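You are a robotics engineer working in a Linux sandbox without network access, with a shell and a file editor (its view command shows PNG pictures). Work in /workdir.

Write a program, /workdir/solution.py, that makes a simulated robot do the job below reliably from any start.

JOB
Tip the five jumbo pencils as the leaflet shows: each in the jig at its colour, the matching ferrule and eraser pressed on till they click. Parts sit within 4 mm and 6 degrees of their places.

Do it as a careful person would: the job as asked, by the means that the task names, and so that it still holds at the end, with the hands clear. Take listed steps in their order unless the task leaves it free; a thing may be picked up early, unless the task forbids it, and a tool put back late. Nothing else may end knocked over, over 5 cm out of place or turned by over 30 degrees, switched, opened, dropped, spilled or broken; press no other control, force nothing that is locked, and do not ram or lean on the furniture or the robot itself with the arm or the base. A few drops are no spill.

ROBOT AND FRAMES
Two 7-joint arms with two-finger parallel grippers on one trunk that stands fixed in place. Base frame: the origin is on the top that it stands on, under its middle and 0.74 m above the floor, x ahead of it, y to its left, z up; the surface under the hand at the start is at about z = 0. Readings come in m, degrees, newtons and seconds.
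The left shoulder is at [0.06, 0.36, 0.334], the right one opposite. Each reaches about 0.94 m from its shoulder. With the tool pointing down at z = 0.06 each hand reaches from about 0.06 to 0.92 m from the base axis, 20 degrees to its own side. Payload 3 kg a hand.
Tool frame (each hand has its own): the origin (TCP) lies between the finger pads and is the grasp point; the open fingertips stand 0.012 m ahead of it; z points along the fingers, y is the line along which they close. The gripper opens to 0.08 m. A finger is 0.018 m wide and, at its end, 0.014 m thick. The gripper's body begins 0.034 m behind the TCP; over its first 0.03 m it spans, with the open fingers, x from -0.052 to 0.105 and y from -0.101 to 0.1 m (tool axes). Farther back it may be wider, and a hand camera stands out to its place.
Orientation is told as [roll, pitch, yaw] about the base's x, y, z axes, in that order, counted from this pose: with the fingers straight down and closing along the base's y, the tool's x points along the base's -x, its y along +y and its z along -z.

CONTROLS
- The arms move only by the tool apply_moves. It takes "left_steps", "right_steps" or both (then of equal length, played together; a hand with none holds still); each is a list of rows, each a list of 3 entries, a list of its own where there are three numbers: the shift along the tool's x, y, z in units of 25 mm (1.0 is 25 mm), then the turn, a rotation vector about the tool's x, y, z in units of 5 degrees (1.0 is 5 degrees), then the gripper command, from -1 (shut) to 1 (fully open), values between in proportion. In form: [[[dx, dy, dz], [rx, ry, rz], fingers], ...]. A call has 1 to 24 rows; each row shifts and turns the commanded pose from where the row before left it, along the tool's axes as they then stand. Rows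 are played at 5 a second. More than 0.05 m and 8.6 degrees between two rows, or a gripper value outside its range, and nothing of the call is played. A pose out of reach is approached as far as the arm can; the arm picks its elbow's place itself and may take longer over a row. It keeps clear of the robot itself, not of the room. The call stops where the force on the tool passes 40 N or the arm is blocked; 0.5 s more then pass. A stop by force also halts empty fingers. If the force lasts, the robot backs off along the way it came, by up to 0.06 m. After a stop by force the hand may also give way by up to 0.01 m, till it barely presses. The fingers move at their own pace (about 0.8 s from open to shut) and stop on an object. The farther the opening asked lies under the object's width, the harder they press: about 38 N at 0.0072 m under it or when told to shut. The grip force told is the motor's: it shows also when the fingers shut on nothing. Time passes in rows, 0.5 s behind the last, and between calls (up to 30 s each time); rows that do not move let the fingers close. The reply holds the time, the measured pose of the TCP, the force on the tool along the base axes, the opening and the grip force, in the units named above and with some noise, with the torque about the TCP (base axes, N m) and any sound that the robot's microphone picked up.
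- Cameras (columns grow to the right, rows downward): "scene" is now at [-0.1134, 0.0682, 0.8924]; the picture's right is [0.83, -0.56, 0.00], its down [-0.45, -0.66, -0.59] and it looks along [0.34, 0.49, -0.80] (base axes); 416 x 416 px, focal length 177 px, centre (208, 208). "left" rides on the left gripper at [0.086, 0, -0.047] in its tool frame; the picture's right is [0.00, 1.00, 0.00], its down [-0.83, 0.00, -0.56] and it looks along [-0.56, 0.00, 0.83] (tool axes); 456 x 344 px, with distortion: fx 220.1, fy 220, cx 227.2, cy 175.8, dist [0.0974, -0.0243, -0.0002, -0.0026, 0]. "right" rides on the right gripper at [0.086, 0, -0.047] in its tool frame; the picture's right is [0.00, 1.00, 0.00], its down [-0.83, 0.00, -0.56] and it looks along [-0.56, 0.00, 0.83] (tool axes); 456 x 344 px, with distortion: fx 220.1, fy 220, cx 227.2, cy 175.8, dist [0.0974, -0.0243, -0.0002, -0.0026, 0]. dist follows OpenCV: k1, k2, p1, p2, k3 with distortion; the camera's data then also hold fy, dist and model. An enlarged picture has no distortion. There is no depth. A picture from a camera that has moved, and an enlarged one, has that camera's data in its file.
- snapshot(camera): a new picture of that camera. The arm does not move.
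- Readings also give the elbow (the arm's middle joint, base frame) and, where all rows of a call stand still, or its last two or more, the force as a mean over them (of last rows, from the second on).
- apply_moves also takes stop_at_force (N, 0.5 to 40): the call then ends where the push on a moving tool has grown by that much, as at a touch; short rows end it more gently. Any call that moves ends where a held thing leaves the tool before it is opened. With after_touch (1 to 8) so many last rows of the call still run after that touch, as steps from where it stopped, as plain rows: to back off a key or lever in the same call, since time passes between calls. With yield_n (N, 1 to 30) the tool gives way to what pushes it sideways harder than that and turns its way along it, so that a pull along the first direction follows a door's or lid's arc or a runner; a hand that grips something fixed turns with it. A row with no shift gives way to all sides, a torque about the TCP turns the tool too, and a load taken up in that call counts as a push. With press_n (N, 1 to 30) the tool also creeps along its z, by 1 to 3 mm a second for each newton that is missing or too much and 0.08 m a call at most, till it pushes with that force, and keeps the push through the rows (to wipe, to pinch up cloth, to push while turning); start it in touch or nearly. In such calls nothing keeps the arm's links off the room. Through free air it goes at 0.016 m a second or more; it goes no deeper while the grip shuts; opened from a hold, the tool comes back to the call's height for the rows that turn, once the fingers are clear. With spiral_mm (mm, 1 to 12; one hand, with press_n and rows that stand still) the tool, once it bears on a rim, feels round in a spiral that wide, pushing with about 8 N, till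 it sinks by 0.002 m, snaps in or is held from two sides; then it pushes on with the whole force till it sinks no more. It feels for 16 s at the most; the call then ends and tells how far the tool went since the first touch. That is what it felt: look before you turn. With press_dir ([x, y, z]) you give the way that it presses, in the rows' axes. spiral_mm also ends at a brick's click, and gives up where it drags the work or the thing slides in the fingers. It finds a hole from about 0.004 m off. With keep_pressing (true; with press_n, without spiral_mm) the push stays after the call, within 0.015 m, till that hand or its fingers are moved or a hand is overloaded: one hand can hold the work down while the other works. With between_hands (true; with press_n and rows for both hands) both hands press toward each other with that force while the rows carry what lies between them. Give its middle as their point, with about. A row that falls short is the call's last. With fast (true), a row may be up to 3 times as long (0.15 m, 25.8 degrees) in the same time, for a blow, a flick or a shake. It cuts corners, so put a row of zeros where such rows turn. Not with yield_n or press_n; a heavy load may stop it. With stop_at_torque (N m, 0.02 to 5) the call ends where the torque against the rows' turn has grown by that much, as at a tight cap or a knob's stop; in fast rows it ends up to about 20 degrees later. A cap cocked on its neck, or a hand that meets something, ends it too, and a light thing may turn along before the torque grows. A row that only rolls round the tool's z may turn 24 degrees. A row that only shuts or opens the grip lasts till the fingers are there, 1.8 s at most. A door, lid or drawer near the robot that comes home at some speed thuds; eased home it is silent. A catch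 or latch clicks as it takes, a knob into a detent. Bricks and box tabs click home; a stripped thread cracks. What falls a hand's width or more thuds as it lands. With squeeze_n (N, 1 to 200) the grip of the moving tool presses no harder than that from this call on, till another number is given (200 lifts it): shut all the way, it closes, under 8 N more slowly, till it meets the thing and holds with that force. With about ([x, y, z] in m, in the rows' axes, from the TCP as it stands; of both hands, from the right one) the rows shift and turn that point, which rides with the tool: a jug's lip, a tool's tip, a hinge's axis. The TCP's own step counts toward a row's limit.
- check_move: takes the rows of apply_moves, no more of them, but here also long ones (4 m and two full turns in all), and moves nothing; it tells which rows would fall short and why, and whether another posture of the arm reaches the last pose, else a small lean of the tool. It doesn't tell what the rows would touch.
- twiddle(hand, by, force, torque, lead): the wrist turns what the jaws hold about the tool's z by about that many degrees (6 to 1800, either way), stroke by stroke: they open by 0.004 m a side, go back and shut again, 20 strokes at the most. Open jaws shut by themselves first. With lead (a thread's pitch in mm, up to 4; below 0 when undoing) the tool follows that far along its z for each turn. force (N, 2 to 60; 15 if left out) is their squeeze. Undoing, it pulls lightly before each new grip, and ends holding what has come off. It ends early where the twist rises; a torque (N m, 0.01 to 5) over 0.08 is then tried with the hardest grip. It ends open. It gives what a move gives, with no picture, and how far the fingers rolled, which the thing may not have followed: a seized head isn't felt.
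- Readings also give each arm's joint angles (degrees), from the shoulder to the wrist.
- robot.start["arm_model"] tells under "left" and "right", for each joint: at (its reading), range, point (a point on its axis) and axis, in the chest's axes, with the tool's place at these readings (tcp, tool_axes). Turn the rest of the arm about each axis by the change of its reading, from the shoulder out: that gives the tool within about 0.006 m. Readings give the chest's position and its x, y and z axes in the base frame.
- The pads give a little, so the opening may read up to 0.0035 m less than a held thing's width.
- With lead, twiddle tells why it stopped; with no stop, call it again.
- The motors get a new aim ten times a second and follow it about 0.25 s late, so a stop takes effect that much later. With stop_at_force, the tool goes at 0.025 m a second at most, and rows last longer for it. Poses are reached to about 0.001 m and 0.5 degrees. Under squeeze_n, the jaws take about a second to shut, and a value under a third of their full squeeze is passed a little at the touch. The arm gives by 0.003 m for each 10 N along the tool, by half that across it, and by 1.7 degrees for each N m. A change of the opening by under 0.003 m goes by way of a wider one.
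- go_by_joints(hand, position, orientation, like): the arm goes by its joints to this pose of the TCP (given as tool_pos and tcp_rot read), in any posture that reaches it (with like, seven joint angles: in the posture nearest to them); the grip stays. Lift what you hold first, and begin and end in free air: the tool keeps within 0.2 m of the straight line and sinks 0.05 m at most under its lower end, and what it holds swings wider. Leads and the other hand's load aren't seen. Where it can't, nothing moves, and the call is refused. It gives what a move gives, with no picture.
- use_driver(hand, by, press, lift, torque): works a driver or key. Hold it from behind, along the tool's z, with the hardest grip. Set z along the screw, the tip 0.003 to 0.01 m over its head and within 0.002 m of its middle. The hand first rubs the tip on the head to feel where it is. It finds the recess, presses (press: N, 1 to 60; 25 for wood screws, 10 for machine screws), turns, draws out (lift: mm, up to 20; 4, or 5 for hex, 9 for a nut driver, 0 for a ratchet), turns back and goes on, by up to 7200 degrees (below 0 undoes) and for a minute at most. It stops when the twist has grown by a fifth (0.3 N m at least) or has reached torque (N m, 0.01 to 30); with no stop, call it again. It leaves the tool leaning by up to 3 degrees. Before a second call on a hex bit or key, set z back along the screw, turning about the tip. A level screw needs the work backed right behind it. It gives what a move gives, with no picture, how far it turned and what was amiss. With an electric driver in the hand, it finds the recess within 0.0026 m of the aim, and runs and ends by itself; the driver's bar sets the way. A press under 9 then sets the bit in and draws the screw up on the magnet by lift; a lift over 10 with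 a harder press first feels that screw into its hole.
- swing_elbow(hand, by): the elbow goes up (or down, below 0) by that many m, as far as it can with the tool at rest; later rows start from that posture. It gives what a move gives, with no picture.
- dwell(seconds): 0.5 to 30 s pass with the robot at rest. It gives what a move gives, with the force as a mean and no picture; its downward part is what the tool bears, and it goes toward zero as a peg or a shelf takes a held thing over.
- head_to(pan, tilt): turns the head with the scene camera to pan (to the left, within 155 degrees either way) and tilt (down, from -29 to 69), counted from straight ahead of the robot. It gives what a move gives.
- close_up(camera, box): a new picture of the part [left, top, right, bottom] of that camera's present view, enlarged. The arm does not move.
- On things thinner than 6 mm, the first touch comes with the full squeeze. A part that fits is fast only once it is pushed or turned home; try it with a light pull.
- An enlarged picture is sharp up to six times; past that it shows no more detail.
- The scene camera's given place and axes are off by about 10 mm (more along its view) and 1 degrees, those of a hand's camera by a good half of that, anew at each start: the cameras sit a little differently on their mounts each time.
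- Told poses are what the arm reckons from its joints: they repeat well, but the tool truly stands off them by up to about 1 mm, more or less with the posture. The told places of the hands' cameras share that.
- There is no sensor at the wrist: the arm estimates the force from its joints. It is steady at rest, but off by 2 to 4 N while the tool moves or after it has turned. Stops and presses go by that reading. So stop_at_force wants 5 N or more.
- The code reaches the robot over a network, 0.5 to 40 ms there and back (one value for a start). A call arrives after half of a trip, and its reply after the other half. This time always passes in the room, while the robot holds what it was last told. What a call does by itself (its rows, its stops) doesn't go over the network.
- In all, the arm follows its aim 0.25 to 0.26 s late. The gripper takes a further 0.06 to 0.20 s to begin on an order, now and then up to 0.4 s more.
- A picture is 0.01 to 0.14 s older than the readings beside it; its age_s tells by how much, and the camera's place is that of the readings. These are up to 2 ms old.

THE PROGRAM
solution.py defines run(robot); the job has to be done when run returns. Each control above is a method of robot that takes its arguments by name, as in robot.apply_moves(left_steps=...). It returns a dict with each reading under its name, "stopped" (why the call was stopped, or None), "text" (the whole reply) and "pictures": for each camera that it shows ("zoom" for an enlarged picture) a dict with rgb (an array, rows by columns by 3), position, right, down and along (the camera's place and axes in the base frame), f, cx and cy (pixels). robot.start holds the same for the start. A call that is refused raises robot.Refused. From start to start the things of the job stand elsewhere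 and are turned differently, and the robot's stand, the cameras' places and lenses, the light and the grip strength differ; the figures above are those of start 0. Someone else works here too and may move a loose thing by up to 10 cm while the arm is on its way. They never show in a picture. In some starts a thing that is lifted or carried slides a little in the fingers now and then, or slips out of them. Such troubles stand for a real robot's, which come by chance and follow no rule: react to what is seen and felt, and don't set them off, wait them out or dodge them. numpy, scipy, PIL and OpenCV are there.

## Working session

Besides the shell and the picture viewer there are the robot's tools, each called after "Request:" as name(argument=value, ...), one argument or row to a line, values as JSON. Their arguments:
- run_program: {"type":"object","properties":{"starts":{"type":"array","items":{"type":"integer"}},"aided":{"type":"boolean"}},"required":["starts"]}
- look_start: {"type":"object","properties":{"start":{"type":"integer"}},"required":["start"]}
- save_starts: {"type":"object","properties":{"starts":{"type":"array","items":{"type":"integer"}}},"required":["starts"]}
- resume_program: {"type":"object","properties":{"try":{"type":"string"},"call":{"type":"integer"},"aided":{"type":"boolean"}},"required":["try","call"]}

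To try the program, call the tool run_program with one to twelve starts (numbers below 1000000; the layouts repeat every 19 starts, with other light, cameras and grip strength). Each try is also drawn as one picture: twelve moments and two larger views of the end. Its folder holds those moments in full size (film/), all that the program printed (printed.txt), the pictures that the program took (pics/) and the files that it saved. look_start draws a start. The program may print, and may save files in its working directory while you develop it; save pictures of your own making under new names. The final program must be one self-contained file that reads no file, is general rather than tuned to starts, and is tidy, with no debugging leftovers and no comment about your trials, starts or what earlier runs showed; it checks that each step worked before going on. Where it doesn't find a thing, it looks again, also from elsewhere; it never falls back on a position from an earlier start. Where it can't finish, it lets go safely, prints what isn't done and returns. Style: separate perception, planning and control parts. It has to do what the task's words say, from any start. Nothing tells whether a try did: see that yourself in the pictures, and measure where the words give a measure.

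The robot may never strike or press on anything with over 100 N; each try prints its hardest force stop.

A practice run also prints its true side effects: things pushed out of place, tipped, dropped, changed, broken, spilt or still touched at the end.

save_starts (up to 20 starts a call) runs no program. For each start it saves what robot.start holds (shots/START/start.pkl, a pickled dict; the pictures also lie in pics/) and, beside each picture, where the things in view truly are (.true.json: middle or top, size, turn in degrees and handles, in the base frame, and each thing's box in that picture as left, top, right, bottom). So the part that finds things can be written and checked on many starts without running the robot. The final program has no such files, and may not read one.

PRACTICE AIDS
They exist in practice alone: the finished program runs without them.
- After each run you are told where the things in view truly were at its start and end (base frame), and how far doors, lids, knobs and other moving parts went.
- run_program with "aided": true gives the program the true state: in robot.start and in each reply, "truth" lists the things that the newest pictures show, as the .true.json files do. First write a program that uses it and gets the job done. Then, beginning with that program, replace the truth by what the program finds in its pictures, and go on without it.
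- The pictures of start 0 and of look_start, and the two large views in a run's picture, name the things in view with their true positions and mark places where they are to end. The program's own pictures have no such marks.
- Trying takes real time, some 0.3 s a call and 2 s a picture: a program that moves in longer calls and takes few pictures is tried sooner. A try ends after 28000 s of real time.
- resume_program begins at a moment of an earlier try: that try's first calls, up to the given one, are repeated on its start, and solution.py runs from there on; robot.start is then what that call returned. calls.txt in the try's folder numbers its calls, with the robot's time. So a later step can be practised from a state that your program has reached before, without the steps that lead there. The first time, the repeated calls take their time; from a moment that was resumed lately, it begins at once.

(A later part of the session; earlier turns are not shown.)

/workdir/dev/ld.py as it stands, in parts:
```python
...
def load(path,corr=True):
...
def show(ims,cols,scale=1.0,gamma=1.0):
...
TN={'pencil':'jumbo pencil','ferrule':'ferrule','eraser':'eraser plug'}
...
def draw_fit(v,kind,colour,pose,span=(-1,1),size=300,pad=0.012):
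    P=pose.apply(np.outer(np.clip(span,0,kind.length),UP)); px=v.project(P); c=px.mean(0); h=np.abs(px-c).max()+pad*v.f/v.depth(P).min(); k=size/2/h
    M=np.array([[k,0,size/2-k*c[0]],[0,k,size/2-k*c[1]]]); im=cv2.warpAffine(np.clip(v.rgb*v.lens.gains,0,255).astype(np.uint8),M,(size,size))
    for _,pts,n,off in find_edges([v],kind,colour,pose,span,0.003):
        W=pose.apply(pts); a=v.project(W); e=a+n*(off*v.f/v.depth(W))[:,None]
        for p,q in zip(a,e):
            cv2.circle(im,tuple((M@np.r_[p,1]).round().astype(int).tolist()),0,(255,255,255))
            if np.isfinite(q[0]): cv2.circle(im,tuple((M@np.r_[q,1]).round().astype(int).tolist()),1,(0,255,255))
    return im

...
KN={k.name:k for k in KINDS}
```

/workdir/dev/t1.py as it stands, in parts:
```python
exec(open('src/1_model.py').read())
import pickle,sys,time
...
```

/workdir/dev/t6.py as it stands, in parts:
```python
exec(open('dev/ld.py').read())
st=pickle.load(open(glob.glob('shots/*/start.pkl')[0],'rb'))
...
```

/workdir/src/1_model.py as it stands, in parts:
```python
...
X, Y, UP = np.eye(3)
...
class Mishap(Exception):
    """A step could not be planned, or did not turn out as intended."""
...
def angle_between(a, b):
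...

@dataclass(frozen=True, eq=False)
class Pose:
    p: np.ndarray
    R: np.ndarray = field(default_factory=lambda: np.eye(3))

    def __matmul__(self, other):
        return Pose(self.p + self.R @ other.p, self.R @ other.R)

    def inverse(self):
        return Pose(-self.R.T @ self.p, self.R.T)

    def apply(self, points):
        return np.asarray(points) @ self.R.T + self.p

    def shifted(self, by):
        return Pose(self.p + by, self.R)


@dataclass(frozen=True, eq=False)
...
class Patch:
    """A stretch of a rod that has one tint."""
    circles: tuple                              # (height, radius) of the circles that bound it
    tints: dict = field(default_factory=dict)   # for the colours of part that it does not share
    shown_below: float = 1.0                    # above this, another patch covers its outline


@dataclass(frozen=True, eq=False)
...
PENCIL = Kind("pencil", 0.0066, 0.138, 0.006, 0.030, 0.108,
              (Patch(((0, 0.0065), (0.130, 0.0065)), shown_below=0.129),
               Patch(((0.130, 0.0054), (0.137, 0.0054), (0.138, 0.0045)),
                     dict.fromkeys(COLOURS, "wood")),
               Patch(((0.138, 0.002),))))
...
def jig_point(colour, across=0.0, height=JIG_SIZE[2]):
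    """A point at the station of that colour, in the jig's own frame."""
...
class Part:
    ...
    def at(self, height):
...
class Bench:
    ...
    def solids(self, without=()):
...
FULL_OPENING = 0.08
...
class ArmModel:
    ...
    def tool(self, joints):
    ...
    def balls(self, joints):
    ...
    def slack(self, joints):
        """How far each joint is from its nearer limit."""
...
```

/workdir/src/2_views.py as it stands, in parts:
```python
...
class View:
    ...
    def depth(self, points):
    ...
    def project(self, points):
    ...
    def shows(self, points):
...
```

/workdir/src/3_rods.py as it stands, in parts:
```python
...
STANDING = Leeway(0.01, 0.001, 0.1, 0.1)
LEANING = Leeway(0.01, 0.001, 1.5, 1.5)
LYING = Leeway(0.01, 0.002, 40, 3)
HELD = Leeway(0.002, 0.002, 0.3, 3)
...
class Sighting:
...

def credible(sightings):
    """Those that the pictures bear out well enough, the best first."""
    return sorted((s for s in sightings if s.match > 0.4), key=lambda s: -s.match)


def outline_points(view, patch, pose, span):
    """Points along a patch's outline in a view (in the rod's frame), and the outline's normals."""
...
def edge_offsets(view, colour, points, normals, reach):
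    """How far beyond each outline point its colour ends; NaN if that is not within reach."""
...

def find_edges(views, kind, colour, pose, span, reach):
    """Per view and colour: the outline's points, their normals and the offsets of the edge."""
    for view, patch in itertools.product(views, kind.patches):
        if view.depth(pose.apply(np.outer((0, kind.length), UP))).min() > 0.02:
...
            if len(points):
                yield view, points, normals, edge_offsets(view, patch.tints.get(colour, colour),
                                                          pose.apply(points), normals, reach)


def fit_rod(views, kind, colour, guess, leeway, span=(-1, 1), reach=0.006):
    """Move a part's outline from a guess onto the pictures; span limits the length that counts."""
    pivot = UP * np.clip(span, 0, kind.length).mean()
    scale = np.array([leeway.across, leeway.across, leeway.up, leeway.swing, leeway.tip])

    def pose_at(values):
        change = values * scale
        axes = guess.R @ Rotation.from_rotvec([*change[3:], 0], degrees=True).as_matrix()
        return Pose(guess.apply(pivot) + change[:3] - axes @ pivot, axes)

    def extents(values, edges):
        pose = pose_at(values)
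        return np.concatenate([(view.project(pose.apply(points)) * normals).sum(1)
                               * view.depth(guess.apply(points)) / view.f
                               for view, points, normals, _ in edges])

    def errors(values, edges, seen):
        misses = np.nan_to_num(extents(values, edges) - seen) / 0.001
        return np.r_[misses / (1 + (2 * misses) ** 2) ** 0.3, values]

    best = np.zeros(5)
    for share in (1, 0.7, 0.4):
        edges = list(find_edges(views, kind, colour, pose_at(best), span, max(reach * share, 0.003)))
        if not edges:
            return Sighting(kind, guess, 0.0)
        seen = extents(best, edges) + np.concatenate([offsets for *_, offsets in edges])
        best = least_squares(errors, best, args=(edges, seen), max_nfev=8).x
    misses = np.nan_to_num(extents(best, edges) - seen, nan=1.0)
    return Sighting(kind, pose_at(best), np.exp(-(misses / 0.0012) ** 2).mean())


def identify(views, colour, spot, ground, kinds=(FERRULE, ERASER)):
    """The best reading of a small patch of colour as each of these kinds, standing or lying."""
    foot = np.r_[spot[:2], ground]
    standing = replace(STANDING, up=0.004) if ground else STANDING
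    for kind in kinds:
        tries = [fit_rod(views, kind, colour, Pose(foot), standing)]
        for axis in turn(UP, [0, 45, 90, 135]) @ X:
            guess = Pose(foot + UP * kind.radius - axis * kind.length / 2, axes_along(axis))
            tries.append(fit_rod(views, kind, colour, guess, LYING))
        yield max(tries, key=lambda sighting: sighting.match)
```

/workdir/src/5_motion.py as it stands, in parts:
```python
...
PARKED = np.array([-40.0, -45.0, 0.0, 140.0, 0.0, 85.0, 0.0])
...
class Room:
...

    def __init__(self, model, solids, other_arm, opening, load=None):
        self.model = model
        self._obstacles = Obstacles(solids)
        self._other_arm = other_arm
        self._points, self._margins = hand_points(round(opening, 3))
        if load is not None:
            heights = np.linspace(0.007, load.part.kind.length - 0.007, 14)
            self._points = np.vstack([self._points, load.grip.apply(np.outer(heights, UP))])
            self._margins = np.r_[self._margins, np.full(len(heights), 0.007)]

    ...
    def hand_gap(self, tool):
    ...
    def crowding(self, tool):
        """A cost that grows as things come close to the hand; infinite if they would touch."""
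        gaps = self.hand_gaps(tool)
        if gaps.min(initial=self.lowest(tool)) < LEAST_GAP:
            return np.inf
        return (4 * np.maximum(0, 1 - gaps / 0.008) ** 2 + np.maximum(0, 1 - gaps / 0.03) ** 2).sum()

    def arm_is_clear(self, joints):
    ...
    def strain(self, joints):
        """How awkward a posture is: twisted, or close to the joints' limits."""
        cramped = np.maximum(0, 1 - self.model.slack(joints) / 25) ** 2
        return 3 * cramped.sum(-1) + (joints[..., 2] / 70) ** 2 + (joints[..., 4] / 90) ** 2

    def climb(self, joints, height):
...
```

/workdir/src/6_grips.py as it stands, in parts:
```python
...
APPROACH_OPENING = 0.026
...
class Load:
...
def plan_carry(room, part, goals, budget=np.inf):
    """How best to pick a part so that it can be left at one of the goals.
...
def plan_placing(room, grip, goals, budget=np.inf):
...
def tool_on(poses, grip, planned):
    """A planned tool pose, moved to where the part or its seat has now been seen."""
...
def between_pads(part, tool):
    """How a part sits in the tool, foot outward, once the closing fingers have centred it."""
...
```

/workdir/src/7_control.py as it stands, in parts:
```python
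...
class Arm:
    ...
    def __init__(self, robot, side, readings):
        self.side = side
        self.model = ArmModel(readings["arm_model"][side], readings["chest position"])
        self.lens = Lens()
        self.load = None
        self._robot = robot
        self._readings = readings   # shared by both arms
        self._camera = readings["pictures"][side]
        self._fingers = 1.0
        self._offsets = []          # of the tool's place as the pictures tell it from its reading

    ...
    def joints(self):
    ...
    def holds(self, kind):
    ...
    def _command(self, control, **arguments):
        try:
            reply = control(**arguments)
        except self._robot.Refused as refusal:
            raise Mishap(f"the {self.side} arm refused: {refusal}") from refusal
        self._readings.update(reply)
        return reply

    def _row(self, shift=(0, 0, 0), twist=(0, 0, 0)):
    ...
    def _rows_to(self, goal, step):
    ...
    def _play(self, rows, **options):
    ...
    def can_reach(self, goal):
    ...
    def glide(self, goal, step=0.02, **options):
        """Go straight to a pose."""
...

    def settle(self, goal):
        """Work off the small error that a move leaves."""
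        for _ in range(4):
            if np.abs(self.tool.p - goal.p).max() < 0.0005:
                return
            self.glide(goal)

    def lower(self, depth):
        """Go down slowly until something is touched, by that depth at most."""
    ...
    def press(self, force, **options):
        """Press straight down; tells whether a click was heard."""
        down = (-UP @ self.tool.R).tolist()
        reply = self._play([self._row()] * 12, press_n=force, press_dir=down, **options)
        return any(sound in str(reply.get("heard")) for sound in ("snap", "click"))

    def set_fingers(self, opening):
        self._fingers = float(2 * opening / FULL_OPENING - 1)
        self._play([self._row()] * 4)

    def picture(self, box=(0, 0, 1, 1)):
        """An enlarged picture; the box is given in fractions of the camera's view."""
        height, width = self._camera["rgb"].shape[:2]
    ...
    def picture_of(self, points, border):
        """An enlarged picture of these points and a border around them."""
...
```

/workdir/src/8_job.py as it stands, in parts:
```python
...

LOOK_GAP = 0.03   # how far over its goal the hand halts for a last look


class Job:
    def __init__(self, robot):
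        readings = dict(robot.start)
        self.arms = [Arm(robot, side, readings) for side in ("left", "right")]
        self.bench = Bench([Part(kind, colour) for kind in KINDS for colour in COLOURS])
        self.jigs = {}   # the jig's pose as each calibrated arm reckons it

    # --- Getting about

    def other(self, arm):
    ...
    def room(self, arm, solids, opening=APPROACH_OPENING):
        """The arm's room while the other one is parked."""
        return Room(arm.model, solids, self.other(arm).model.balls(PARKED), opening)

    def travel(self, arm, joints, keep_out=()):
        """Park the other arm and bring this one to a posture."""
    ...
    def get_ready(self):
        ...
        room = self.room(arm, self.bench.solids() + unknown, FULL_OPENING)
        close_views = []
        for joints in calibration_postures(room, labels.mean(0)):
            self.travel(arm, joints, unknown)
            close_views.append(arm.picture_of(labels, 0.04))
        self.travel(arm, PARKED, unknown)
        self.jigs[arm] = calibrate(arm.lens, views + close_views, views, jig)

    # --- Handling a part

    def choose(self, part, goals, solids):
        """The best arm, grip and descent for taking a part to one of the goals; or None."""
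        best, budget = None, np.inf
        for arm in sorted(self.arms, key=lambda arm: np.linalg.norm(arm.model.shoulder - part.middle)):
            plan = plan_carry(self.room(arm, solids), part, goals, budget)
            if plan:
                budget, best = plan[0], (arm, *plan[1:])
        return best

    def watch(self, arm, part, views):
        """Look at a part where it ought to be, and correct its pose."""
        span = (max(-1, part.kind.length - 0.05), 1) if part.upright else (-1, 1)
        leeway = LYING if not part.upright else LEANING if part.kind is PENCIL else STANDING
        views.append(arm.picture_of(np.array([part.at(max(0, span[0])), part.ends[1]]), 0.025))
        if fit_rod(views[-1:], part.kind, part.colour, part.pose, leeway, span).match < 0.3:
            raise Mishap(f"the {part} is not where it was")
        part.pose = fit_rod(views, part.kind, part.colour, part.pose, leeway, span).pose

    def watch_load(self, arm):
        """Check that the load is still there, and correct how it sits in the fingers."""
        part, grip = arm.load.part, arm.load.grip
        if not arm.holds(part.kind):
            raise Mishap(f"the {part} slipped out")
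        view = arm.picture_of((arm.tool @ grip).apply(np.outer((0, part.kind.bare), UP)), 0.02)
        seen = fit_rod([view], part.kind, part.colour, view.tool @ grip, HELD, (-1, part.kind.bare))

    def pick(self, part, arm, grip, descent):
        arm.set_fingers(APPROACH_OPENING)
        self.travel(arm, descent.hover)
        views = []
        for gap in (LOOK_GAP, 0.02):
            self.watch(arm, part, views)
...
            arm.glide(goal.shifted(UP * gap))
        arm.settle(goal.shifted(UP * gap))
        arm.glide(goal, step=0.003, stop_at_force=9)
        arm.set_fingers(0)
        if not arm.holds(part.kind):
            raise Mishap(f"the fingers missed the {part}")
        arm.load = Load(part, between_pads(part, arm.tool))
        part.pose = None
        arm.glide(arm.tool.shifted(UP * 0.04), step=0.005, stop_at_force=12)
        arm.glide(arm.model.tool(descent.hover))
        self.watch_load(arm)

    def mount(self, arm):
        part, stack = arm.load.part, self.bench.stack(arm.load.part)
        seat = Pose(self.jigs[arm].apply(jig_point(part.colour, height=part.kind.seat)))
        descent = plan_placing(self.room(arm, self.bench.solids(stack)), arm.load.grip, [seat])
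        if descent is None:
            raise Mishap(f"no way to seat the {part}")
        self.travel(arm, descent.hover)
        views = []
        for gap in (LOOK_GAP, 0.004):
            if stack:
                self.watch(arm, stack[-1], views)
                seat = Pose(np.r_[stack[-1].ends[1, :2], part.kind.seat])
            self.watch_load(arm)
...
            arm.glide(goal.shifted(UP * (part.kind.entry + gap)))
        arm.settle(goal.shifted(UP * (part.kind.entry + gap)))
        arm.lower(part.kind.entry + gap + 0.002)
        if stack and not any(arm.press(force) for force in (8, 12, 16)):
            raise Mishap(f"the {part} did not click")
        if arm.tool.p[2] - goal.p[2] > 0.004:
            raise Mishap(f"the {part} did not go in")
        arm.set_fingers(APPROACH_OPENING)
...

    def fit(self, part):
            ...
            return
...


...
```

```bash
cd /workdir; sed -n '/BENCH/,$p' runs/015_start22/o.txt | grep -v '^  File\|^    ' | cut -c1-200; sed -n '/BENCH/,$p' runs/015_start23/o.txt | grep -v '^  File\|^    ' | cut -c1-200 | tail -22
```

```text
BENCH rp [0.35, 0.281, 0.076]; yp [0.224, 0.278, 0.076]; gp [0.392, 0.283, 0.076]; bp [0.266, 0.279, 0.076]; pp [0.308, 0.28, 0.077]; rf [0.253, -0.231, 0.008]; yf [0.594, -0.122, 0.009]; gf [0.349, -
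> choose red pencil cpu 49
> pick red pencil right cpu 50
   #249 ap r 204.2 [0.2996, -0.561, 0.4573] [0.1, 0.1, -39.9] q [-40, -45, 0, 140, 0, 85, 0] F [-1.4, -3.2, -0.7] 0.0257   
   #250 go r 206.1 [0.5074, -0.3973, 0.4663] [0.4, -0.3, 36.9] q [-4, -20, -1, 120, 0, 80, -42] F [1.9, 1.4, -2.7] 0.0257 {'dq': 0.1}  
   #251 go r 207.9 [0.5669, -0.0629, 0.416] [0.2, -0.8, 113.2] q [25, 5, 5, 100, 0, 75, -83] F [2.7, 10.4, -4.3] 0.0257 {'dq': 6.9}  
   #252 go r 210.4 [0.3507, 0.2805, 0.3107] [-0.1, 0.0, -170.1] q [65, 29, 1, 81, 0, 70, -124] F [3.8, 11.1, -5.8] 0.0257 {'dq': 3.0}  
   #253 ap r 211.9 [0.3494, 0.2814, 0.3095] [-0.1, 0.0, -170.2] q [65, 29, 1, 81, 0, 70, -124] F [3.4, 10.7, -6.0] 0.0257   
  fit v9 n1 red pencil  match 0.68 moved [0.9, 1.3, 0.1] err [-0.3, 1.4, -0.7] tilt 0.5/0 | guess err [-1.1, -0.5, -0.6] tilt 0.2/0
  fit v9 n1 red pencil  match 0.68 moved [0.9, 1.3, 0.1] err [-0.3, 1.4, -0.7] tilt 0.5/0 | guess err [-1.1, -0.5, -0.6] tilt 0.2/0
   #255 ap r 214.4 [0.3517, 0.2793, 0.1576] [0.0, -0.1, -169.7] q [65, 38, 0, 89, 0, 53, -125] F [3.3, 10.3, -4.3] 0.0257   
  fit v10 n1 red pencil  match 0.81 moved [0.5, -0.1, 0.3] err [0.2, 0.8, -1.0] tilt 0.2/0 | guess err [-0.4, 1.4, -0.7] tilt 0.5/0
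  fit v10 n2 red pencil  match 0.76 moved [-0.3, -0.0, 0.8] err [-0.6, 1.1, -1.5] tilt 0.3/0 | guess err [-0.4, 1.4, -0.7] tilt 0.5/0
   #257 ap r 215.5 [0.3509, 0.2802, 0.1459] [0.0, -0.1, -170.2] q [65, 39, 0, 89, 0, 52, -124] F [3.2, 11.9, -3.7] 0.0257   
   #258 ap r 217.7 [0.3509, 0.2801, 0.1256] [0.1, 0.1, -169.9] q [65, 41, 1, 90, -1, 50, -124] F [0.3, -1.2, 0.2] 0.0257 {'stop_at_force': 9}  
   #259 ap r 219.6 [0.3508, 0.2801, 0.1256] [0.1, 0.1, -169.9] q [65, 41, 1, 90, -1, 50, -124] F [0.5, -1.3, -0.4] 0.013   
   #260 ap r 222.2 [0.3502, 0.2804, 0.1658] [0.1, 0.1, -169.9] q [65, 37, 1, 89, -1, 54, -124] F [-0.3, 0.6, -1.9] 0.013 {'stop_at_force': 12}  
   #261 ap r 224.5 [0.3498, 0.2811, 0.3091] [0.1, 0.1, -169.9] q [65, 29, 1, 81, -1, 70, -124] F [1.0, 2.2, -1.9] 0.013   
  fit v11 n1 red pencil HELD match 0.90 moved [-0.8, 0.2, -0.3] err [-2.3, 0.4, -1.4] tilt 0.5/0 | guess err [-1.3, 0.2, -1.7] tilt 0.1/0
> mount right cpu 50
   #263 go r 226.9 [0.3286, 0.2281, 0.315] [-0.1, 0.2, 130.5] q [66, 18, 0, 97, 0, 65, -65] F [-0.3, -0.4, 0.2] 0.013 {'dq': 0.4}  
   #264 go r 229.0 [0.3044, 0.1654, 0.3102] [0.3, 0.3, 70.4] q [68, 7, -4, 113, 1, 60, -6] F [-3.5, -5.2, 0.6] 0.013 {'dq': 2.9}  
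   #265 ap r 229.8 [0.3044, 0.1655, 0.3097] [0.3, 0.3, 69.9] q [68, 7, -4, 113, 1, 60, -5] F [-3.0, -4.6, 0.9] 0.013   
  fit v12 n1 red pencil HELD match 0.95 moved [-2.8, 0.6, 1.8] err [-3.0, 0.7, -3.0] tilt 1.6/0 | guess err [0.2, 0.0, -1.2] tilt 0.2/0
   #267 ap r 232.0 [0.3053, 0.164, 0.1849] [-0.2, 0.1, 69.9] q [67, 16, -2, 120, 1, 44, -5] F [-1.4, -3.7, 0.3] 0.013   
  fit v13 n1 red pencil HELD match 0.95 moved [-3.1, 0.6, 1.4] err [-3.0, 1.1, -2.3] tilt 1.6/0 | guess err [0.5, 0.5, -1.0] tilt 0.3/0
   #269 ap r 233.2 [0.3042, 0.1654, 0.1593] [-0.2, 0.1, 69.9] q [67, 19, -2, 121, 1, 40, -5] F [-0.6, -3.5, -0.2] 0.013   
   #270 ap r 238.4 [0.3047, 0.1654, 0.1237] [-0.2, 0.1, 69.9] q [66, 23, -1, 121, 1, 36, -5] F [-1.4, 0.6, 3.2] 0.013 {'stop_at_force': 7}  
   #271 ap r 239.9 [0.3046, 0.1654, 0.1222] [-0.2, 0.1, 70.4] q [66, 23, -1, 121, 0, 36, -6] F [-1.0, 0.1, 0.2] 0.026   
   #272 ap r 241.9 [0.3046, 0.1649, 0.1524] [-0.2, 0.1, 70.4] q [66, 20, -1, 121, 0, 40, -6] F [-1.0, -1.1, 0.7] 0.026   
  fit v14 n1 red pencil  match 0.90 moved [-0.3, 0.5, 0.9] err [0.1, 1.1, -0.9] tilt 0.8/0 | guess err [0.9, 0.2, -0.0] tilt 0.0/0
  fit v14 n1 red pencil  match 0.90 moved [-0.3, 0.5, 0.9] err [0.1, 1.1, -0.9] tilt 0.8/0 | guess err [0.9, 0.2, -0.0] tilt 0.0/0
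   #274 ap r 244.4 [0.3044, 0.1653, 0.309] [0.2, 0.3, 69.9] q [65, 7, 0, 113, 0, 60, -5] F [-2.1, 0.4, 0.3] 0.026   
> choose yellow pencil cpu 51
> pick yellow pencil right cpu 53
   #275 ap r 247.6 [0.3043, 0.1655, 0.3088] [0.2, 0.3, 69.9] q [65, 7, 0, 113, 0, 60, -5] F [-2.1, 0.5, -0.1] 0.026   
   #276 go r 250.5 [0.2249, 0.2774, 0.3128] [-0.1, -24.8, 150.1] q [85, 19, -17, 99, 34, 63, -97] F [-0.4, 2.5, -0.4] 0.026 {'dq': 3.8}  
   #277 ap r 251.3 [0.2251, 0.2773, 0.3129] [-0.1, -24.8, 150.0] q [85, 19, -17, 99, 34, 63, -97] F [-0.4, 2.6, -0.6] 0.026   
  fit v15 n1 yellow pencil  match 0.88 moved [0.9, 0.8, -0.1] err [-0.7, 1.8, -1.0] tilt 0.8/0 | guess err [-1.2, 0.9, -0.7] tilt 0.4/0
  fit v15 n1 yellow pencil  match 0.88 moved [0.9, 0.8, -0.1] err [-0.7, 1.8, -1.0] tilt 0.8/0 | guess err [-1.2, 0.9, -0.7] tilt 0.4/0
   #279 ap r 254.6 [0.2255, 0.2755, 0.1587] [0.3, -25.2, 149.9] q [60, 30, 13, 106, 27, 44, -100] F [1.3, 3.0, 1.3] 0.026   
  fit v16 n1 yellow pencil  match 0.92 moved [-3.5, -0.2, 2.7] err [-5.6, 1.5, -2.0] tilt 1.6/0 | guess err [-0.7, 1.7, -1.0] tilt 0.8/0
  fit v16 n2 yellow pencil  match 0.87 moved [-0.5, -0.1, 0.6] err [-2.3, 1.7, -1.3] tilt 2.0/0 | guess err [-0.7, 1.7, -1.0] tilt 0.8/0
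   #281 ap r 256.1 [0.225, 0.2766, 0.1491] [-0.2, -24.6, 150.0] q [48, 33, 26, 107, 17, 40, -93] F [-0.3, 3.1, 0.2] 0.026   
   #282 ap r 258.3 [0.2256, 0.2763, 0.1282] [-0.2, -25.4, 150.1] q [48, 36, 26, 107, 17, 38, -95] F [0.1, 0.8, 0.8] 0.026 {'stop_at_force': 9}  
   #283 ap r 260.0 [0.2257, 0.2763, 0.1283] [-0.2, -25.4, 150.1] q [48, 36, 26, 107, 17, 38, -95] F [0.0, 0.6, 1.1] 0.013   
   #284 ap r 262.6 [0.2253, 0.2765, 0.1683] [-0.2, -25.4, 150.1] q [47, 31, 27, 107, 17, 42, -93] F [0.2, -1.1, -1.8] 0.013 {'stop_at_force': 12}  
   #285 ap r 264.9 [0.2259, 0.2775, 0.3118] [0.2, -25.0, 149.8] q [44, 20, 29, 100, 18, 58, -88] F [-0.8, -1.6, -1.5] 0.013   
  fit v17 n1 yellow pencil HELD match 0.98 moved [-1.1, 0.6, 3.4] err [-6.0, 1.0, -4.6] tilt 2.1/0 | guess err [-2.7, 0.4, -1.9] tilt 1.6/0
> mount right cpu 53
   #287 go r 268.2 [0.3042, 0.1153, 0.3121] [0.0, -23.5, 59.9] q [66, -10, -3, 141, -4, 25, 6] F [-2.5, -4.6, 1.0] 0.013 {'dq': 3.8}  
   #288 ap r 268.9 [0.304, 0.1155, 0.312] [0.1, -23.5, 60.0] q [66, -10, -3, 141, -4, 25, 6] F [-2.8, -4.7, 1.1] 0.013   
  fit v18 n1 yellow pencil HELD match 0.95 moved [0.9, 0.5, 1.0] err [-2.8, 0.5, -2.5] tilt 1.8/2 | guess err [-2.7, 0.0, -1.3] tilt 0.1/2
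   #290 ap r 271.1 [0.3031, 0.1147, 0.1877] [0.1, -23.5, 60.0] q [65, 6, -3, 146, -6, 5, 8] F [0.0, -4.8, -0.8] 0.013   
  fit v19 n1 yellow pencil HELD match 0.95 moved [0.1, 0.6, 1.7] err [-3.1, 0.9, -3.2] tilt 2.8/2 | guess err [-1.7, 0.4, -1.6] tilt 0.1/2
   #292 ap r 272.4 [0.3043, 0.1162, 0.162] [0.1, -23.5, 60.0] q [65, 10, -3, 145, -7, 1, 9] F [-2.0, -7.1, 0.2] 0.013   
   #293 ap r 273.3 [0.3033, 0.1154, 0.1619] [-0.3, -23.1, 60.1] q [66, 10, -4, 145, -8, 2, 10] F [-1.1, -7.1, 0.4] 0.013   
   #294 ap r 275.4 [0.3033, 0.1157, 0.1562] [-0.3, -23.1, 60.1] q [66, 11, -4, 145, -9, 1, 10] F [0.8, 0.4, -0.9] 0.013 {'stop_at_force': 7} stopped in row 8 (right hand): the force on the tool change
!! MISHAP in mount the yellow pencil did not go in
Traceback (most recent call last):
<run_path>.Mishap: the yellow pencil did not go in

END real 385 cpu 53 sim 275.4
  fit v14 n1 red pencil  match 0.90 moved [1.1, 0.0, -0.4] err [1.2, -0.9, 0.4] tilt 0.5/0 | guess err [-0.1, -1.2, -0.0] tilt 0.0/0
   #278 ap r 235.7 [0.3064, 0.0168, 0.3094] [0.0, 0.4, 79.9] q [53, -15, 4, 139, 1, 57, -24] F [1.3, -1.7, 0.8] 0.0255   
> choose yellow pencil cpu 51
> pick yellow pencil right cpu 52
   #279 ap r 237.5 [0.3064, 0.0169, 0.3093] [0.0, 0.4, 79.9] q [53, -15, 4, 139, 1, 57, -24] F [1.2, -1.7, 0.9] 0.0255   
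   #280 go r 240.0 [0.1286, 0.1171, 0.3101] [-0.1, 0.3, -180.0] q [81, -10, 1, 133, 0, 56, -98] F [0.2, -0.3, 0.2] 0.0255 {'dq': 2.4}  
   #281 ap r 240.7 [0.1288, 0.117, 0.3104] [-0.2, 0.2, 179.8] q [81, -10, 1, 133, 0, 56, -98] F [0.5, -0.2, 0.3] 0.0255   
  fit v15 n1 yellow pencil  match 0.93 moved [0.2, -0.9, 0.2] err [0.8, -0.3, 0.3] tilt 0.3/0 | guess err [0.8, 0.5, 0.5] tilt 0.3/0
  fit v15 n1 yellow pencil  match 0.93 moved [0.2, -0.9, 0.2] err [0.8, -0.3, 0.3] tilt 0.3/0 | guess err [0.8, 0.5, 0.5] tilt 0.3/0
   #283 ap r 244.3 [0.1274, 0.1186, 0.158] [0.1, -0.3, -179.7] q [32, 9, 49, 140, -12, 34, -90] F [-0.9, 0.1, 1.7] 0.0255   
  fit v16 n1 yellow pencil  match 0.86 moved [-0.3, 0.2, 0.6] err [0.0, 0.1, -0.3] tilt 0.9/0 | guess err [0.8, -0.3, 0.3] tilt 0.3/0
  fit v16 n2 yellow pencil  match 0.87 moved [-0.5, 0.1, 0.7] err [-0.2, -0.1, -0.4] tilt 0.9/0 | guess err [0.8, -0.3, 0.3] tilt 0.3/0
   #285 ap r 245.4 [0.1281, 0.1185, 0.1476] [0.2, 0.2, 179.8] q [33, 11, 48, 140, -16, 33, -87] F [-1.0, -0.1, 1.5] 0.0255   
   #286 ap r 247.5 [0.1284, 0.1185, 0.127] [0.1, -0.3, 179.9] q [35, 15, 45, 140, -20, 31, -84] F [1.0, 0.5, -0.2] 0.0255 {'stop_at_force': 9}  
   #287 ap r 249.0 [0.1283, 0.1184, 0.1271] [-0.4, -0.2, 179.9] q [35, 15, 45, 140, -20, 30, -84] F [1.1, 0.7, 0.0] 0.0133   
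   #288 ap r 251.5 [0.128, 0.1188, 0.1668] [-0.4, -0.2, 179.9] q [30, 8, 51, 140, -10, 35, -91] F [0.1, 0.8, -1.7] 0.0133 {'stop_at_force': 12}  
   #289 ap r 253.4 [0.1278, 0.1182, 0.2768] [0.4, 0.1, 179.9] q [30, -11, 50, 135, 10, 53, -106] F [-0.4, -0.6, 0.5] 0.0133   ['right hand out of reach, approached as far as the arm can: row 7 (row 7:
!! MISHAP in pick the right arm fell short
Traceback (most recent call last):
<run_path>.Mishap: the right arm fell short

END real 369 cpu 52 sim 253.4
```

```bash
cd /workdir && python - <<'E'
p='src/3_rods.py'; s=open(p).read()
a=s.index('def find_edges'); b=s.index('def identify')
s=s[:a]+'''def find_edges(views, kind, colour, pose, span, reach):
    for view, patch in itertools.product(views, kind.patches):
        ends = pose.apply(np.outer((0, kind.length), UP))
        if view.depth(ends).min() > 0.02 and view.shows(np.linspace(*ends, 5)).any():
            points, normals = outline_points(view, patch, pose, span)
            if len(points):
                yield Edge(view, patch, points, normals, edge_offsets(
                    view, patch.tints.get(colour, colour), pose.apply(points), normals, reach))


def robust_step(slopes, offsets, values):
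    """The change of values, each expected within one of zero, that best explains the offsets."""
    slopes, offsets = slopes[np.isfinite(offsets)] / 0.001, offsets[np.isfinite(offsets)] / 0.001
    weights = np.ones(len(offsets))
    for _ in range(10):
        step = np.linalg.solve(slopes.T * weights @ slopes + np.eye(len(values)),
                               slopes.T * weights @ offsets - values)
        weights = (1 + (3 * (slopes @ step - offsets)) ** 2) ** -0.7
    return step


def fit_rod(views, kind, colour, guess, leeway, span=(-1, 1), reach=0.006):
    """Move a part's outline from a guess onto the pictures; span limits the length that counts."""
    pivot = UP * min(kind.bare + 0.01, kind.length / 2 if leeway.swing > 5 else 1)
    scale = np.array([leeway.across, leeway.across, leeway.up, leeway.swing, leeway.tip])

    def pose_at(values):
        change = values * scale
        axes = guess.R @ Rotation.from_rotvec([*change[3:], 0], degrees=True).as_matrix()
        return Pose(guess.apply(pivot) + change[:3] - axes @ pivot, axes)

    best = np.zeros(5)
    for share in (1, 0.8, 0.6, 0.4):
        pose = pose_at(best)
        edges = list(find_edges(views, kind, colour, pose, span, max(reach * share, 0.003)))
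        if not edges:
            return Sighting(kind, guess, 0.0)
        nudged = [pose_at(best + nudge) for nudge in 0.01 * np.eye(5)]
        slopes = np.vstack([edge.shifts(pose, nudged) / 0.01 for edge in edges])
        swells = np.repeat(np.diag([edge.patch.swell for edge in edges]),
                           [len(edge.points) for edge in edges], axis=0)
        offsets = np.concatenate([edge.offsets for edge in edges])
        step = robust_step(np.c_[slopes, swells], offsets, np.pad(best, (0, len(edges))))
        best = best + step[:5]
    misses = np.nan_to_num(slopes @ step[:5] - offsets, nan=1.0)
    return Sighting(kind, pose_at(best), np.exp(-(misses / 0.0012) ** 2).mean())


'''+s[b:]
s=s.replace('''def credible(''','''@dataclass
class Edge:
    """The outline of a patch in one view, and how far outside it the picture has its edge."""
    view: View
    patch: Patch
    points: np.ndarray
    normals: np.ndarray
    offsets: np.ndarray

    def shifts(self, pose, others):
        """How far the outline moves outward from one pose of the rod to each of the others."""
        points = np.array([each.apply(self.points) for each in (pose, *others)])
        pixels = self.view.project(points)
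        outward = ((pixels[1:] - pixels[0]) * self.normals).sum(2)
        return (outward * self.view.depth(points[0]) / self.view.f).T


def credible(''')
open(p,'w').write(s)
p='src/1_model.py'; s=open(p).read()
s=s.replace('''covers its outline
''','''covers its outline
    swell: float = 0.00005                      # how much thicker or thinner it may look
''')
s=s.replace("shown_below=0.129),","shown_below=0.129, swell=0.001),")
open(p,'w').write(s)
p='dev/ld.py'; s=open(p).read()
s=s.replace("for _,pts,n,off in find_edges([v],kind,colour,pose,span,0.003):","for _e in find_edges([v],kind,colour,pose,span,0.003):\n        pts,n,off=_e.points,_e.normals,_e.offsets")
s+='''
def terr(v,kind,pose):
    T=[t for t in v.d['truth'] or [] if t['name']==TN[kind.name]]
    if not T: return np.full(3,np.nan),None
    m=pose.apply(UP*kind.length/2); t=min(T,key=lambda t:np.linalg.norm(t['centre']-m)); side=v.tool.R[:,1]
    return ((m-t['centre'])@np.column_stack([np.cross(UP,side),side,UP])*1000).round(1),t
'''
open(p,'w').write(s)
E
cat > dev/t7.py <<'E'
exec(open('dev/ld.py').read())
ims=[]
for r in sys.argv[1:]:
    for i,v in enumerate(load('runs/'+r)):
        if v.d['tag']=='survey': continue
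        k=KN[v.d['kind']]; g=Pose(*v.d['guess'])
        s=fit_rod([v],k,v.d['colour'],g,HELD if v.d['tag']=='held' else LEANING,v.d['span'])
        e,t=terr(v,k,s.pose)
        print(i,v.d['tag'],v.d['colour'],k.name,'%.2f'%s.match,e,'tilt %.1f'%angle_between(s.pose.R[:,2],UP),t['tilt'],'guess',terr(v,k,g)[0])
        ims.append(draw_fit(v,k,v.d['colour'],s.pose,v.d['span'],size=300,pad=0.006))
print(t)
show(ims,6,1,0.8)
E
rm -f pics/m.png; python dev/t7.py 015_start22 015_start23
```

```text
9 look red pencil 0.69 [-0.1  1.7 -0.6] tilt 0.8 0 guess [-1.1 -0.5 -0.6]
10 look red pencil 0.81 [ 0.5  0.9 -0.9] tilt 0.0 0 guess [-0.4  1.4 -0.7]
11 held red pencil 0.90 [-1.6  0.4 -1.4] tilt 0.1 0 guess [-1.3  0.2 -1.7]
12 held red pencil 0.89 [ 0.5  0.6 -1.4] tilt 0.2 0 guess [ 0.2  0.  -1.2]
13 held red pencil 0.89 [ 0.6  1.1 -1. ] tilt 0.3 0 guess [ 0.5  0.5 -1. ]
14 look red pencil 0.87 [ 1.8  1.2 -0.3] tilt 0.7 0 guess [ 0.9  0.2 -0. ]
15 look yellow pencil 0.87 [ 0.1  1.7 -0.8] tilt 0.4 0 guess [-1.2  0.9 -0.7]
16 look yellow pencil 0.88 [-0.9  1.5 -1.4] tilt 0.9 0 guess [-0.7  1.7 -1. ]
17 held yellow pencil 0.89 [-1.1  0.9 -2.2] tilt 0.3 0 guess [-2.7  0.4 -1.9]
18 held yellow pencil 0.94 [-1.2  0.5 -1.6] tilt 1.2 2 guess [-2.7  0.  -1.3]
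19 held yellow pencil 0.91 [-0.2  0.9 -1.6] tilt 1.6 2 guess [-1.7  0.4 -1.6]
9 look red pencil 0.52 [-1.4 -2.7  0.6] tilt 1.6 0 guess [-1.2 -1.9  0.5]
10 look red pencil 0.89 [-0.7 -0.5  0.4] tilt 0.6 0 guess [-1.5 -1.8  0.5]
11 held red pencil 0.78 [-2.1 -0.5  1.1] tilt 0.6 0 guess [-1.5 -0.6  0.7]
12 held red pencil 0.75 [-0.5 -1.2  0.9] tilt 0.1 0 guess [ 0.2 -1.4  0.5]
13 held red pencil 0.77 [-0.5 -0.9  0.2] tilt 0.5 0 guess [ 0.1 -0.9 -0.2]
14 look red pencil 0.90 [ 0.4 -1.2  0. ] tilt 0.1 0 guess [-0.1 -1.2 -0. ]
15 look yellow pencil 0.91 [ 1.3 -0.4  0.5] tilt 0.3 0 guess [0.8 0.5 0.5]
16 look yellow pencil 0.83 [1.9 0.1 0.4] tilt 0.2 0 guess [ 0.8 -0.3  0.3]
{'name': 'jumbo pencil', 'centre': [0.128, 0.118, 0.077], 'size': [0.014, 0.012, 0.138], 'yaw': -30.0, 'tilt': 0, 'foot_top_z': [0.008, 0.146]}
```

View /workdir/pics/m.png

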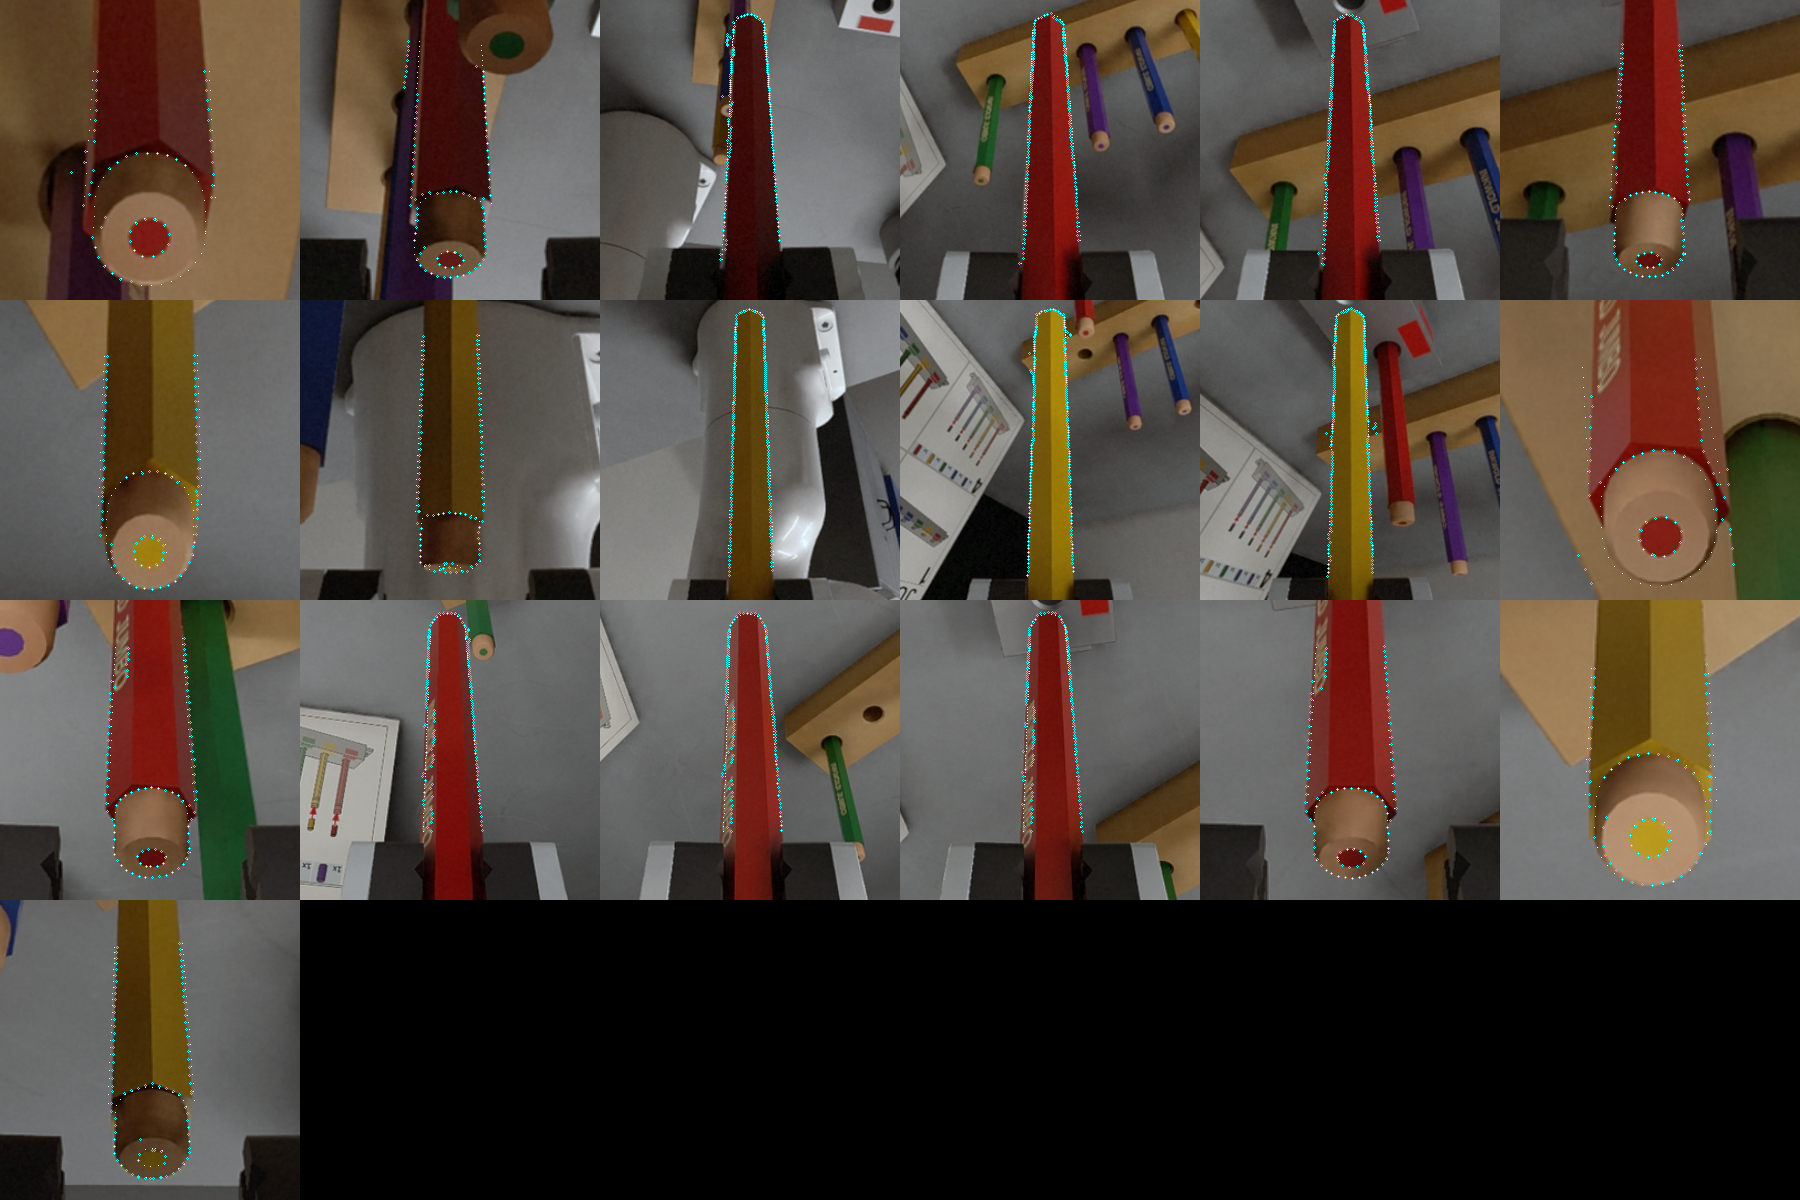

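```bash
cd /workdir && python - <<'E'
p='src/7_control.py'; s=open(p).read()
s=s.replace('''        self.load = None
''','''        self.load = None
        self.clicked = False
''',1)
s=s.replace('''        self._readings.update(reply)
''','''        self._readings.update(reply)
        self.clicked |= any(sound in str(reply.get("heard")) for sound in ("snap", "click"))
''')
s=s.replace('''    def settle(self, goal):''','''    def rise(self, height):
        """Go straight up, gently at first, to that height or as near to it as the arm gets."""
        if height - self.tool.p[2] > 0.035:
            self._play(self._rows_to(self.tool.shifted(UP * 0.035), 0.005), stop_at_force=20)
        if height > self.tool.p[2]:
            self._play(self._rows_to(self.tool.shifted(UP * (height - self.tool.p[2])), 0.02))

    def settle(self, goal):''')
s=s.replace('''        """Press straight down; tells whether a click was heard."""
        down = (-UP @ self.tool.R).tolist()
        reply = self._play([self._row()] * 12, press_n=force, press_dir=down, **options)
        return any(sound in str(reply.get("heard")) for sound in ("snap", "click"))
''','''        """Press straight down with a set force."""
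        down = (-UP @ self.tool.R).tolist()
        self._play([self._row()] * 12, press_n=force, press_dir=down, **options)
''')
s=s.replace('''        self._fingers = float(2 * opening / FULL_OPENING - 1)
        self._play([self._row()] * 4)
''','''        fingers = float(2 * opening / FULL_OPENING - 1)
        if fingers != self._fingers:
            self._fingers = fingers
            self._play([self._row()] * 4)
''')
open(p,'w').write(s)

p='src/5_motion.py'; s=open(p).read()
s=s.replace('''        """How awkward a posture is: twisted, or close to the joints' limits."""
        cramped = np.maximum(0, 1 - self.model.slack(joints) / 25) ** 2
        return 3 * cramped.sum(-1) + (joints[..., 2] / 70) ** 2 + (joints[..., 4] / 90) ** 2
''','''        """How awkward a posture is: twisted, across the trunk, or close to the joints' limits."""
        cramped = np.maximum(0, 1 - self.model.slack(joints) / 25) ** 2
        twisted = (joints[..., 2] / 70) ** 2 + (joints[..., 4] / 90) ** 2
        return 3 * cramped.sum(-1) + twisted + (np.maximum(0, joints[..., 0] - 45) / 25) ** 2
''')
s=s.replace("def __init__(self, model, solids, other_arm, opening, load=None):","def __init__(self, model, solids, other_arm, opening, load=None, shunned=()):")
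s=s.replace('''        self._other_arm = other_arm
''','''        self._other_arm = other_arm
        self._shunned = shunned   # tool poses that have been tried in vain
''')
s=s.replace('''        return (4 * np.maximum(0, 1 - gaps / 0.008) ** 2 + np.maximum(0, 1 - gaps / 0.03) ** 2).sum()
''','''        tight, near = (np.sum(np.maximum(0, 1 - gaps / reach) ** 2) for reach in (0.008, 0.03))
        repeats = sum(np.linalg.norm(tool.p - old.p) < 0.02 and np.linalg.norm(tool.R - old.R) < 0.8
                      for old in self._shunned)
        return 4 * tight + near + 2 * repeats
''')
open(p,'w').write(s)

p='src/8_job.py'; s=open(p).read()
s=s.replace('''LOOK_GAP = 0.03   # how far over its goal the hand halts for a last look
''','''LOOK_GAP = 0.03   # how far over its goal the hand halts for a last look
EASY = 6.0        # a plan that costs more is worth moving the part to a better place first
TRIES = 5
''')
s=s.replace('''        self.jigs = {}   # the jig's pose as each calibrated arm reckons it
''','''        self.jigs = {}      # the jig's pose as each calibrated arm reckons it
        self.shunned = []   # the tool poses of attempts that have not succeeded
''')
s=s.replace('''self.other(arm).model.balls(PARKED), opening)''','''self.other(arm).model.balls(PARKED), opening,
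                    shunned=self.shunned)''')
a=s.index('    # --- Handling a part')
s=s[:a]+'''    # --- Handling a part

    def watch(self, arm, part, views):
        """Look at a part where it ought to be, and correct its pose."""
        span = (part.kind.length - 0.05 if part.upright else -1, 1)
        leeway = LYING if not part.upright else LEANING if part.kind is PENCIL else STANDING
        views.append(arm.picture_of([part.at(max(0, span[0])), part.ends[1]], 0.025))
        if fit_rod(views[-1:], part.kind, part.colour, part.pose, leeway, span).match < 0.3:
            raise Mishap(f"the {part} is not where it was")
        part.pose = fit_rod(views, part.kind, part.colour, part.pose, leeway, span).pose

    def watch_load(self, arm):
        """Check that the load is still there, and correct how it sits in the fingers."""
        part, grip = arm.load.part, arm.load.grip
        if not arm.holds(part.kind):
            raise Mishap(f"the {part} slipped out")
        view = arm.picture_of((arm.tool @ grip).apply(np.outer((0, part.kind.bare), UP)), 0.02)
        seen = fit_rod([view], part.kind, part.colour, view.tool @ grip, HELD, (-1, part.kind.bare))
        if seen.match < 0.3:
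            raise Mishap(f"the {part} has shifted in the fingers")
        arm.load.grip = between_pads(replace(part, pose=seen.pose), view.tool)

    def hover(self, arm, descent):
        self.shunned.append(descent.tool)
        self.travel(arm, descent.hover)
        if not arm.can_reach(descent.tool):
            raise Mishap(f"the {arm.side} arm does not reach down")

    def pick(self, part, arm, grip, descent):
        arm.set_fingers(APPROACH_OPENING)
        self.hover(arm, descent)
        room, views = self.room(arm, self.bench.solids([part])), []
        for gap in (LOOK_GAP, 0.02):
            self.watch(arm, part, views)
            goal = tool_on(part.poses, grip, descent.tool)
            if room.hand_gap(goal) < -0.002:
                raise Mishap(f"there is no room to grip the {part}")
            arm.glide(goal.shifted(UP * gap))
        arm.settle(goal.shifted(UP * gap))
        arm.glide(goal, step=0.003, stop_at_force=9)
        arm.set_fingers(0)
        if not arm.holds(part.kind):
            raise Mishap(f"the fingers missed the {part}")
        arm.load, part.pose = Load(part, between_pads(part, arm.tool)), None
        arm.rise(arm.model.tool(descent.hover).p[2])
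        self.watch_load(arm)
        self.shunned.pop()

    def carry(self, arm, goals, without=()):
        """Bring the load over the best of these goals."""
        descent = plan_placing(self.room(arm, self.bench.solids(without)), arm.load.grip, goals)
        if descent is None:
            raise Mishap(f"there is no room to put the {arm.load.part} down")
        self.hover(arm, descent)
        return descent

    def let_go(self, arm, descent):
        part = arm.load.part
        part.pose, arm.load = arm.tool @ arm.load.grip, None
        arm.set_fingers(APPROACH_OPENING)
        arm.glide(arm.tool.shifted(UP * LOOK_GAP), step=0.005)
        self.watch(arm, part, [])
        arm.rise(arm.model.tool(descent.hover).p[2])
        self.shunned.pop()

    def mount(self, arm):
        part, stack = arm.load.part, self.bench.stack(arm.load.part)
        seat = Pose(self.jigs[arm].apply(jig_point(part.colour, height=part.kind.seat)))
        descent, views = self.carry(arm, [seat], stack), []
        for gap in (LOOK_GAP, 0.004):
            if stack:
                self.watch(arm, stack[-1], views)
                seat = Pose(np.r_[stack[-1].ends[1, :2], part.kind.seat])
            self.watch_load(arm)
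            goal = tool_on([seat], arm.load.grip, descent.tool)
            arm.glide(goal.shifted(UP * (part.kind.entry + gap)))
        arm.settle(goal.shifted(UP * (part.kind.entry + gap)))
        arm.clicked = not stack
        arm.lower(part.kind.entry + gap + 0.001)
        for force in (8, 12, 15):
            if not arm.clicked:
                arm.press(force)
        if not arm.clicked or arm.tool.p[2] - goal.p[2] > 0.004:
            raise Mishap(f"the {part} did not go home")
        self.let_go(arm, descent)
        part.fitted = True

    def set_down(self, arm, places):
        descent = self.carry(arm, places)
        place = descent.tool @ arm.load.grip
        self.watch_load(arm)
        arm.glide(tool_on([place], arm.load.grip, descent.tool).shifted(UP * 0.006))
        arm.lower(0.007)
        self.let_go(arm, descent)

    # --- Deciding what to do

    def choose(self, part, goals, solids, budget=np.inf):
        """The best arm, grip and descent for taking a part to one of the goals; or None."""
        best = None
        for arm in sorted(self.arms, key=lambda a: np.linalg.norm(a.model.shoulder - part.middle)):
            plan = plan_carry(self.room(arm, solids), part, goals, budget)
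            if plan:
                budget, best = plan[0], (arm, *plan[1:])
        return best


def run(robot):
    job = Job(robot)
    job.get_ready()
    for part in job.bench.parts:
        if all(p.fitted for p in job.bench.stack(part)):
            job.fit(part)
'''
open(p,'w').write(s)
E
```

```text
(no output)
```

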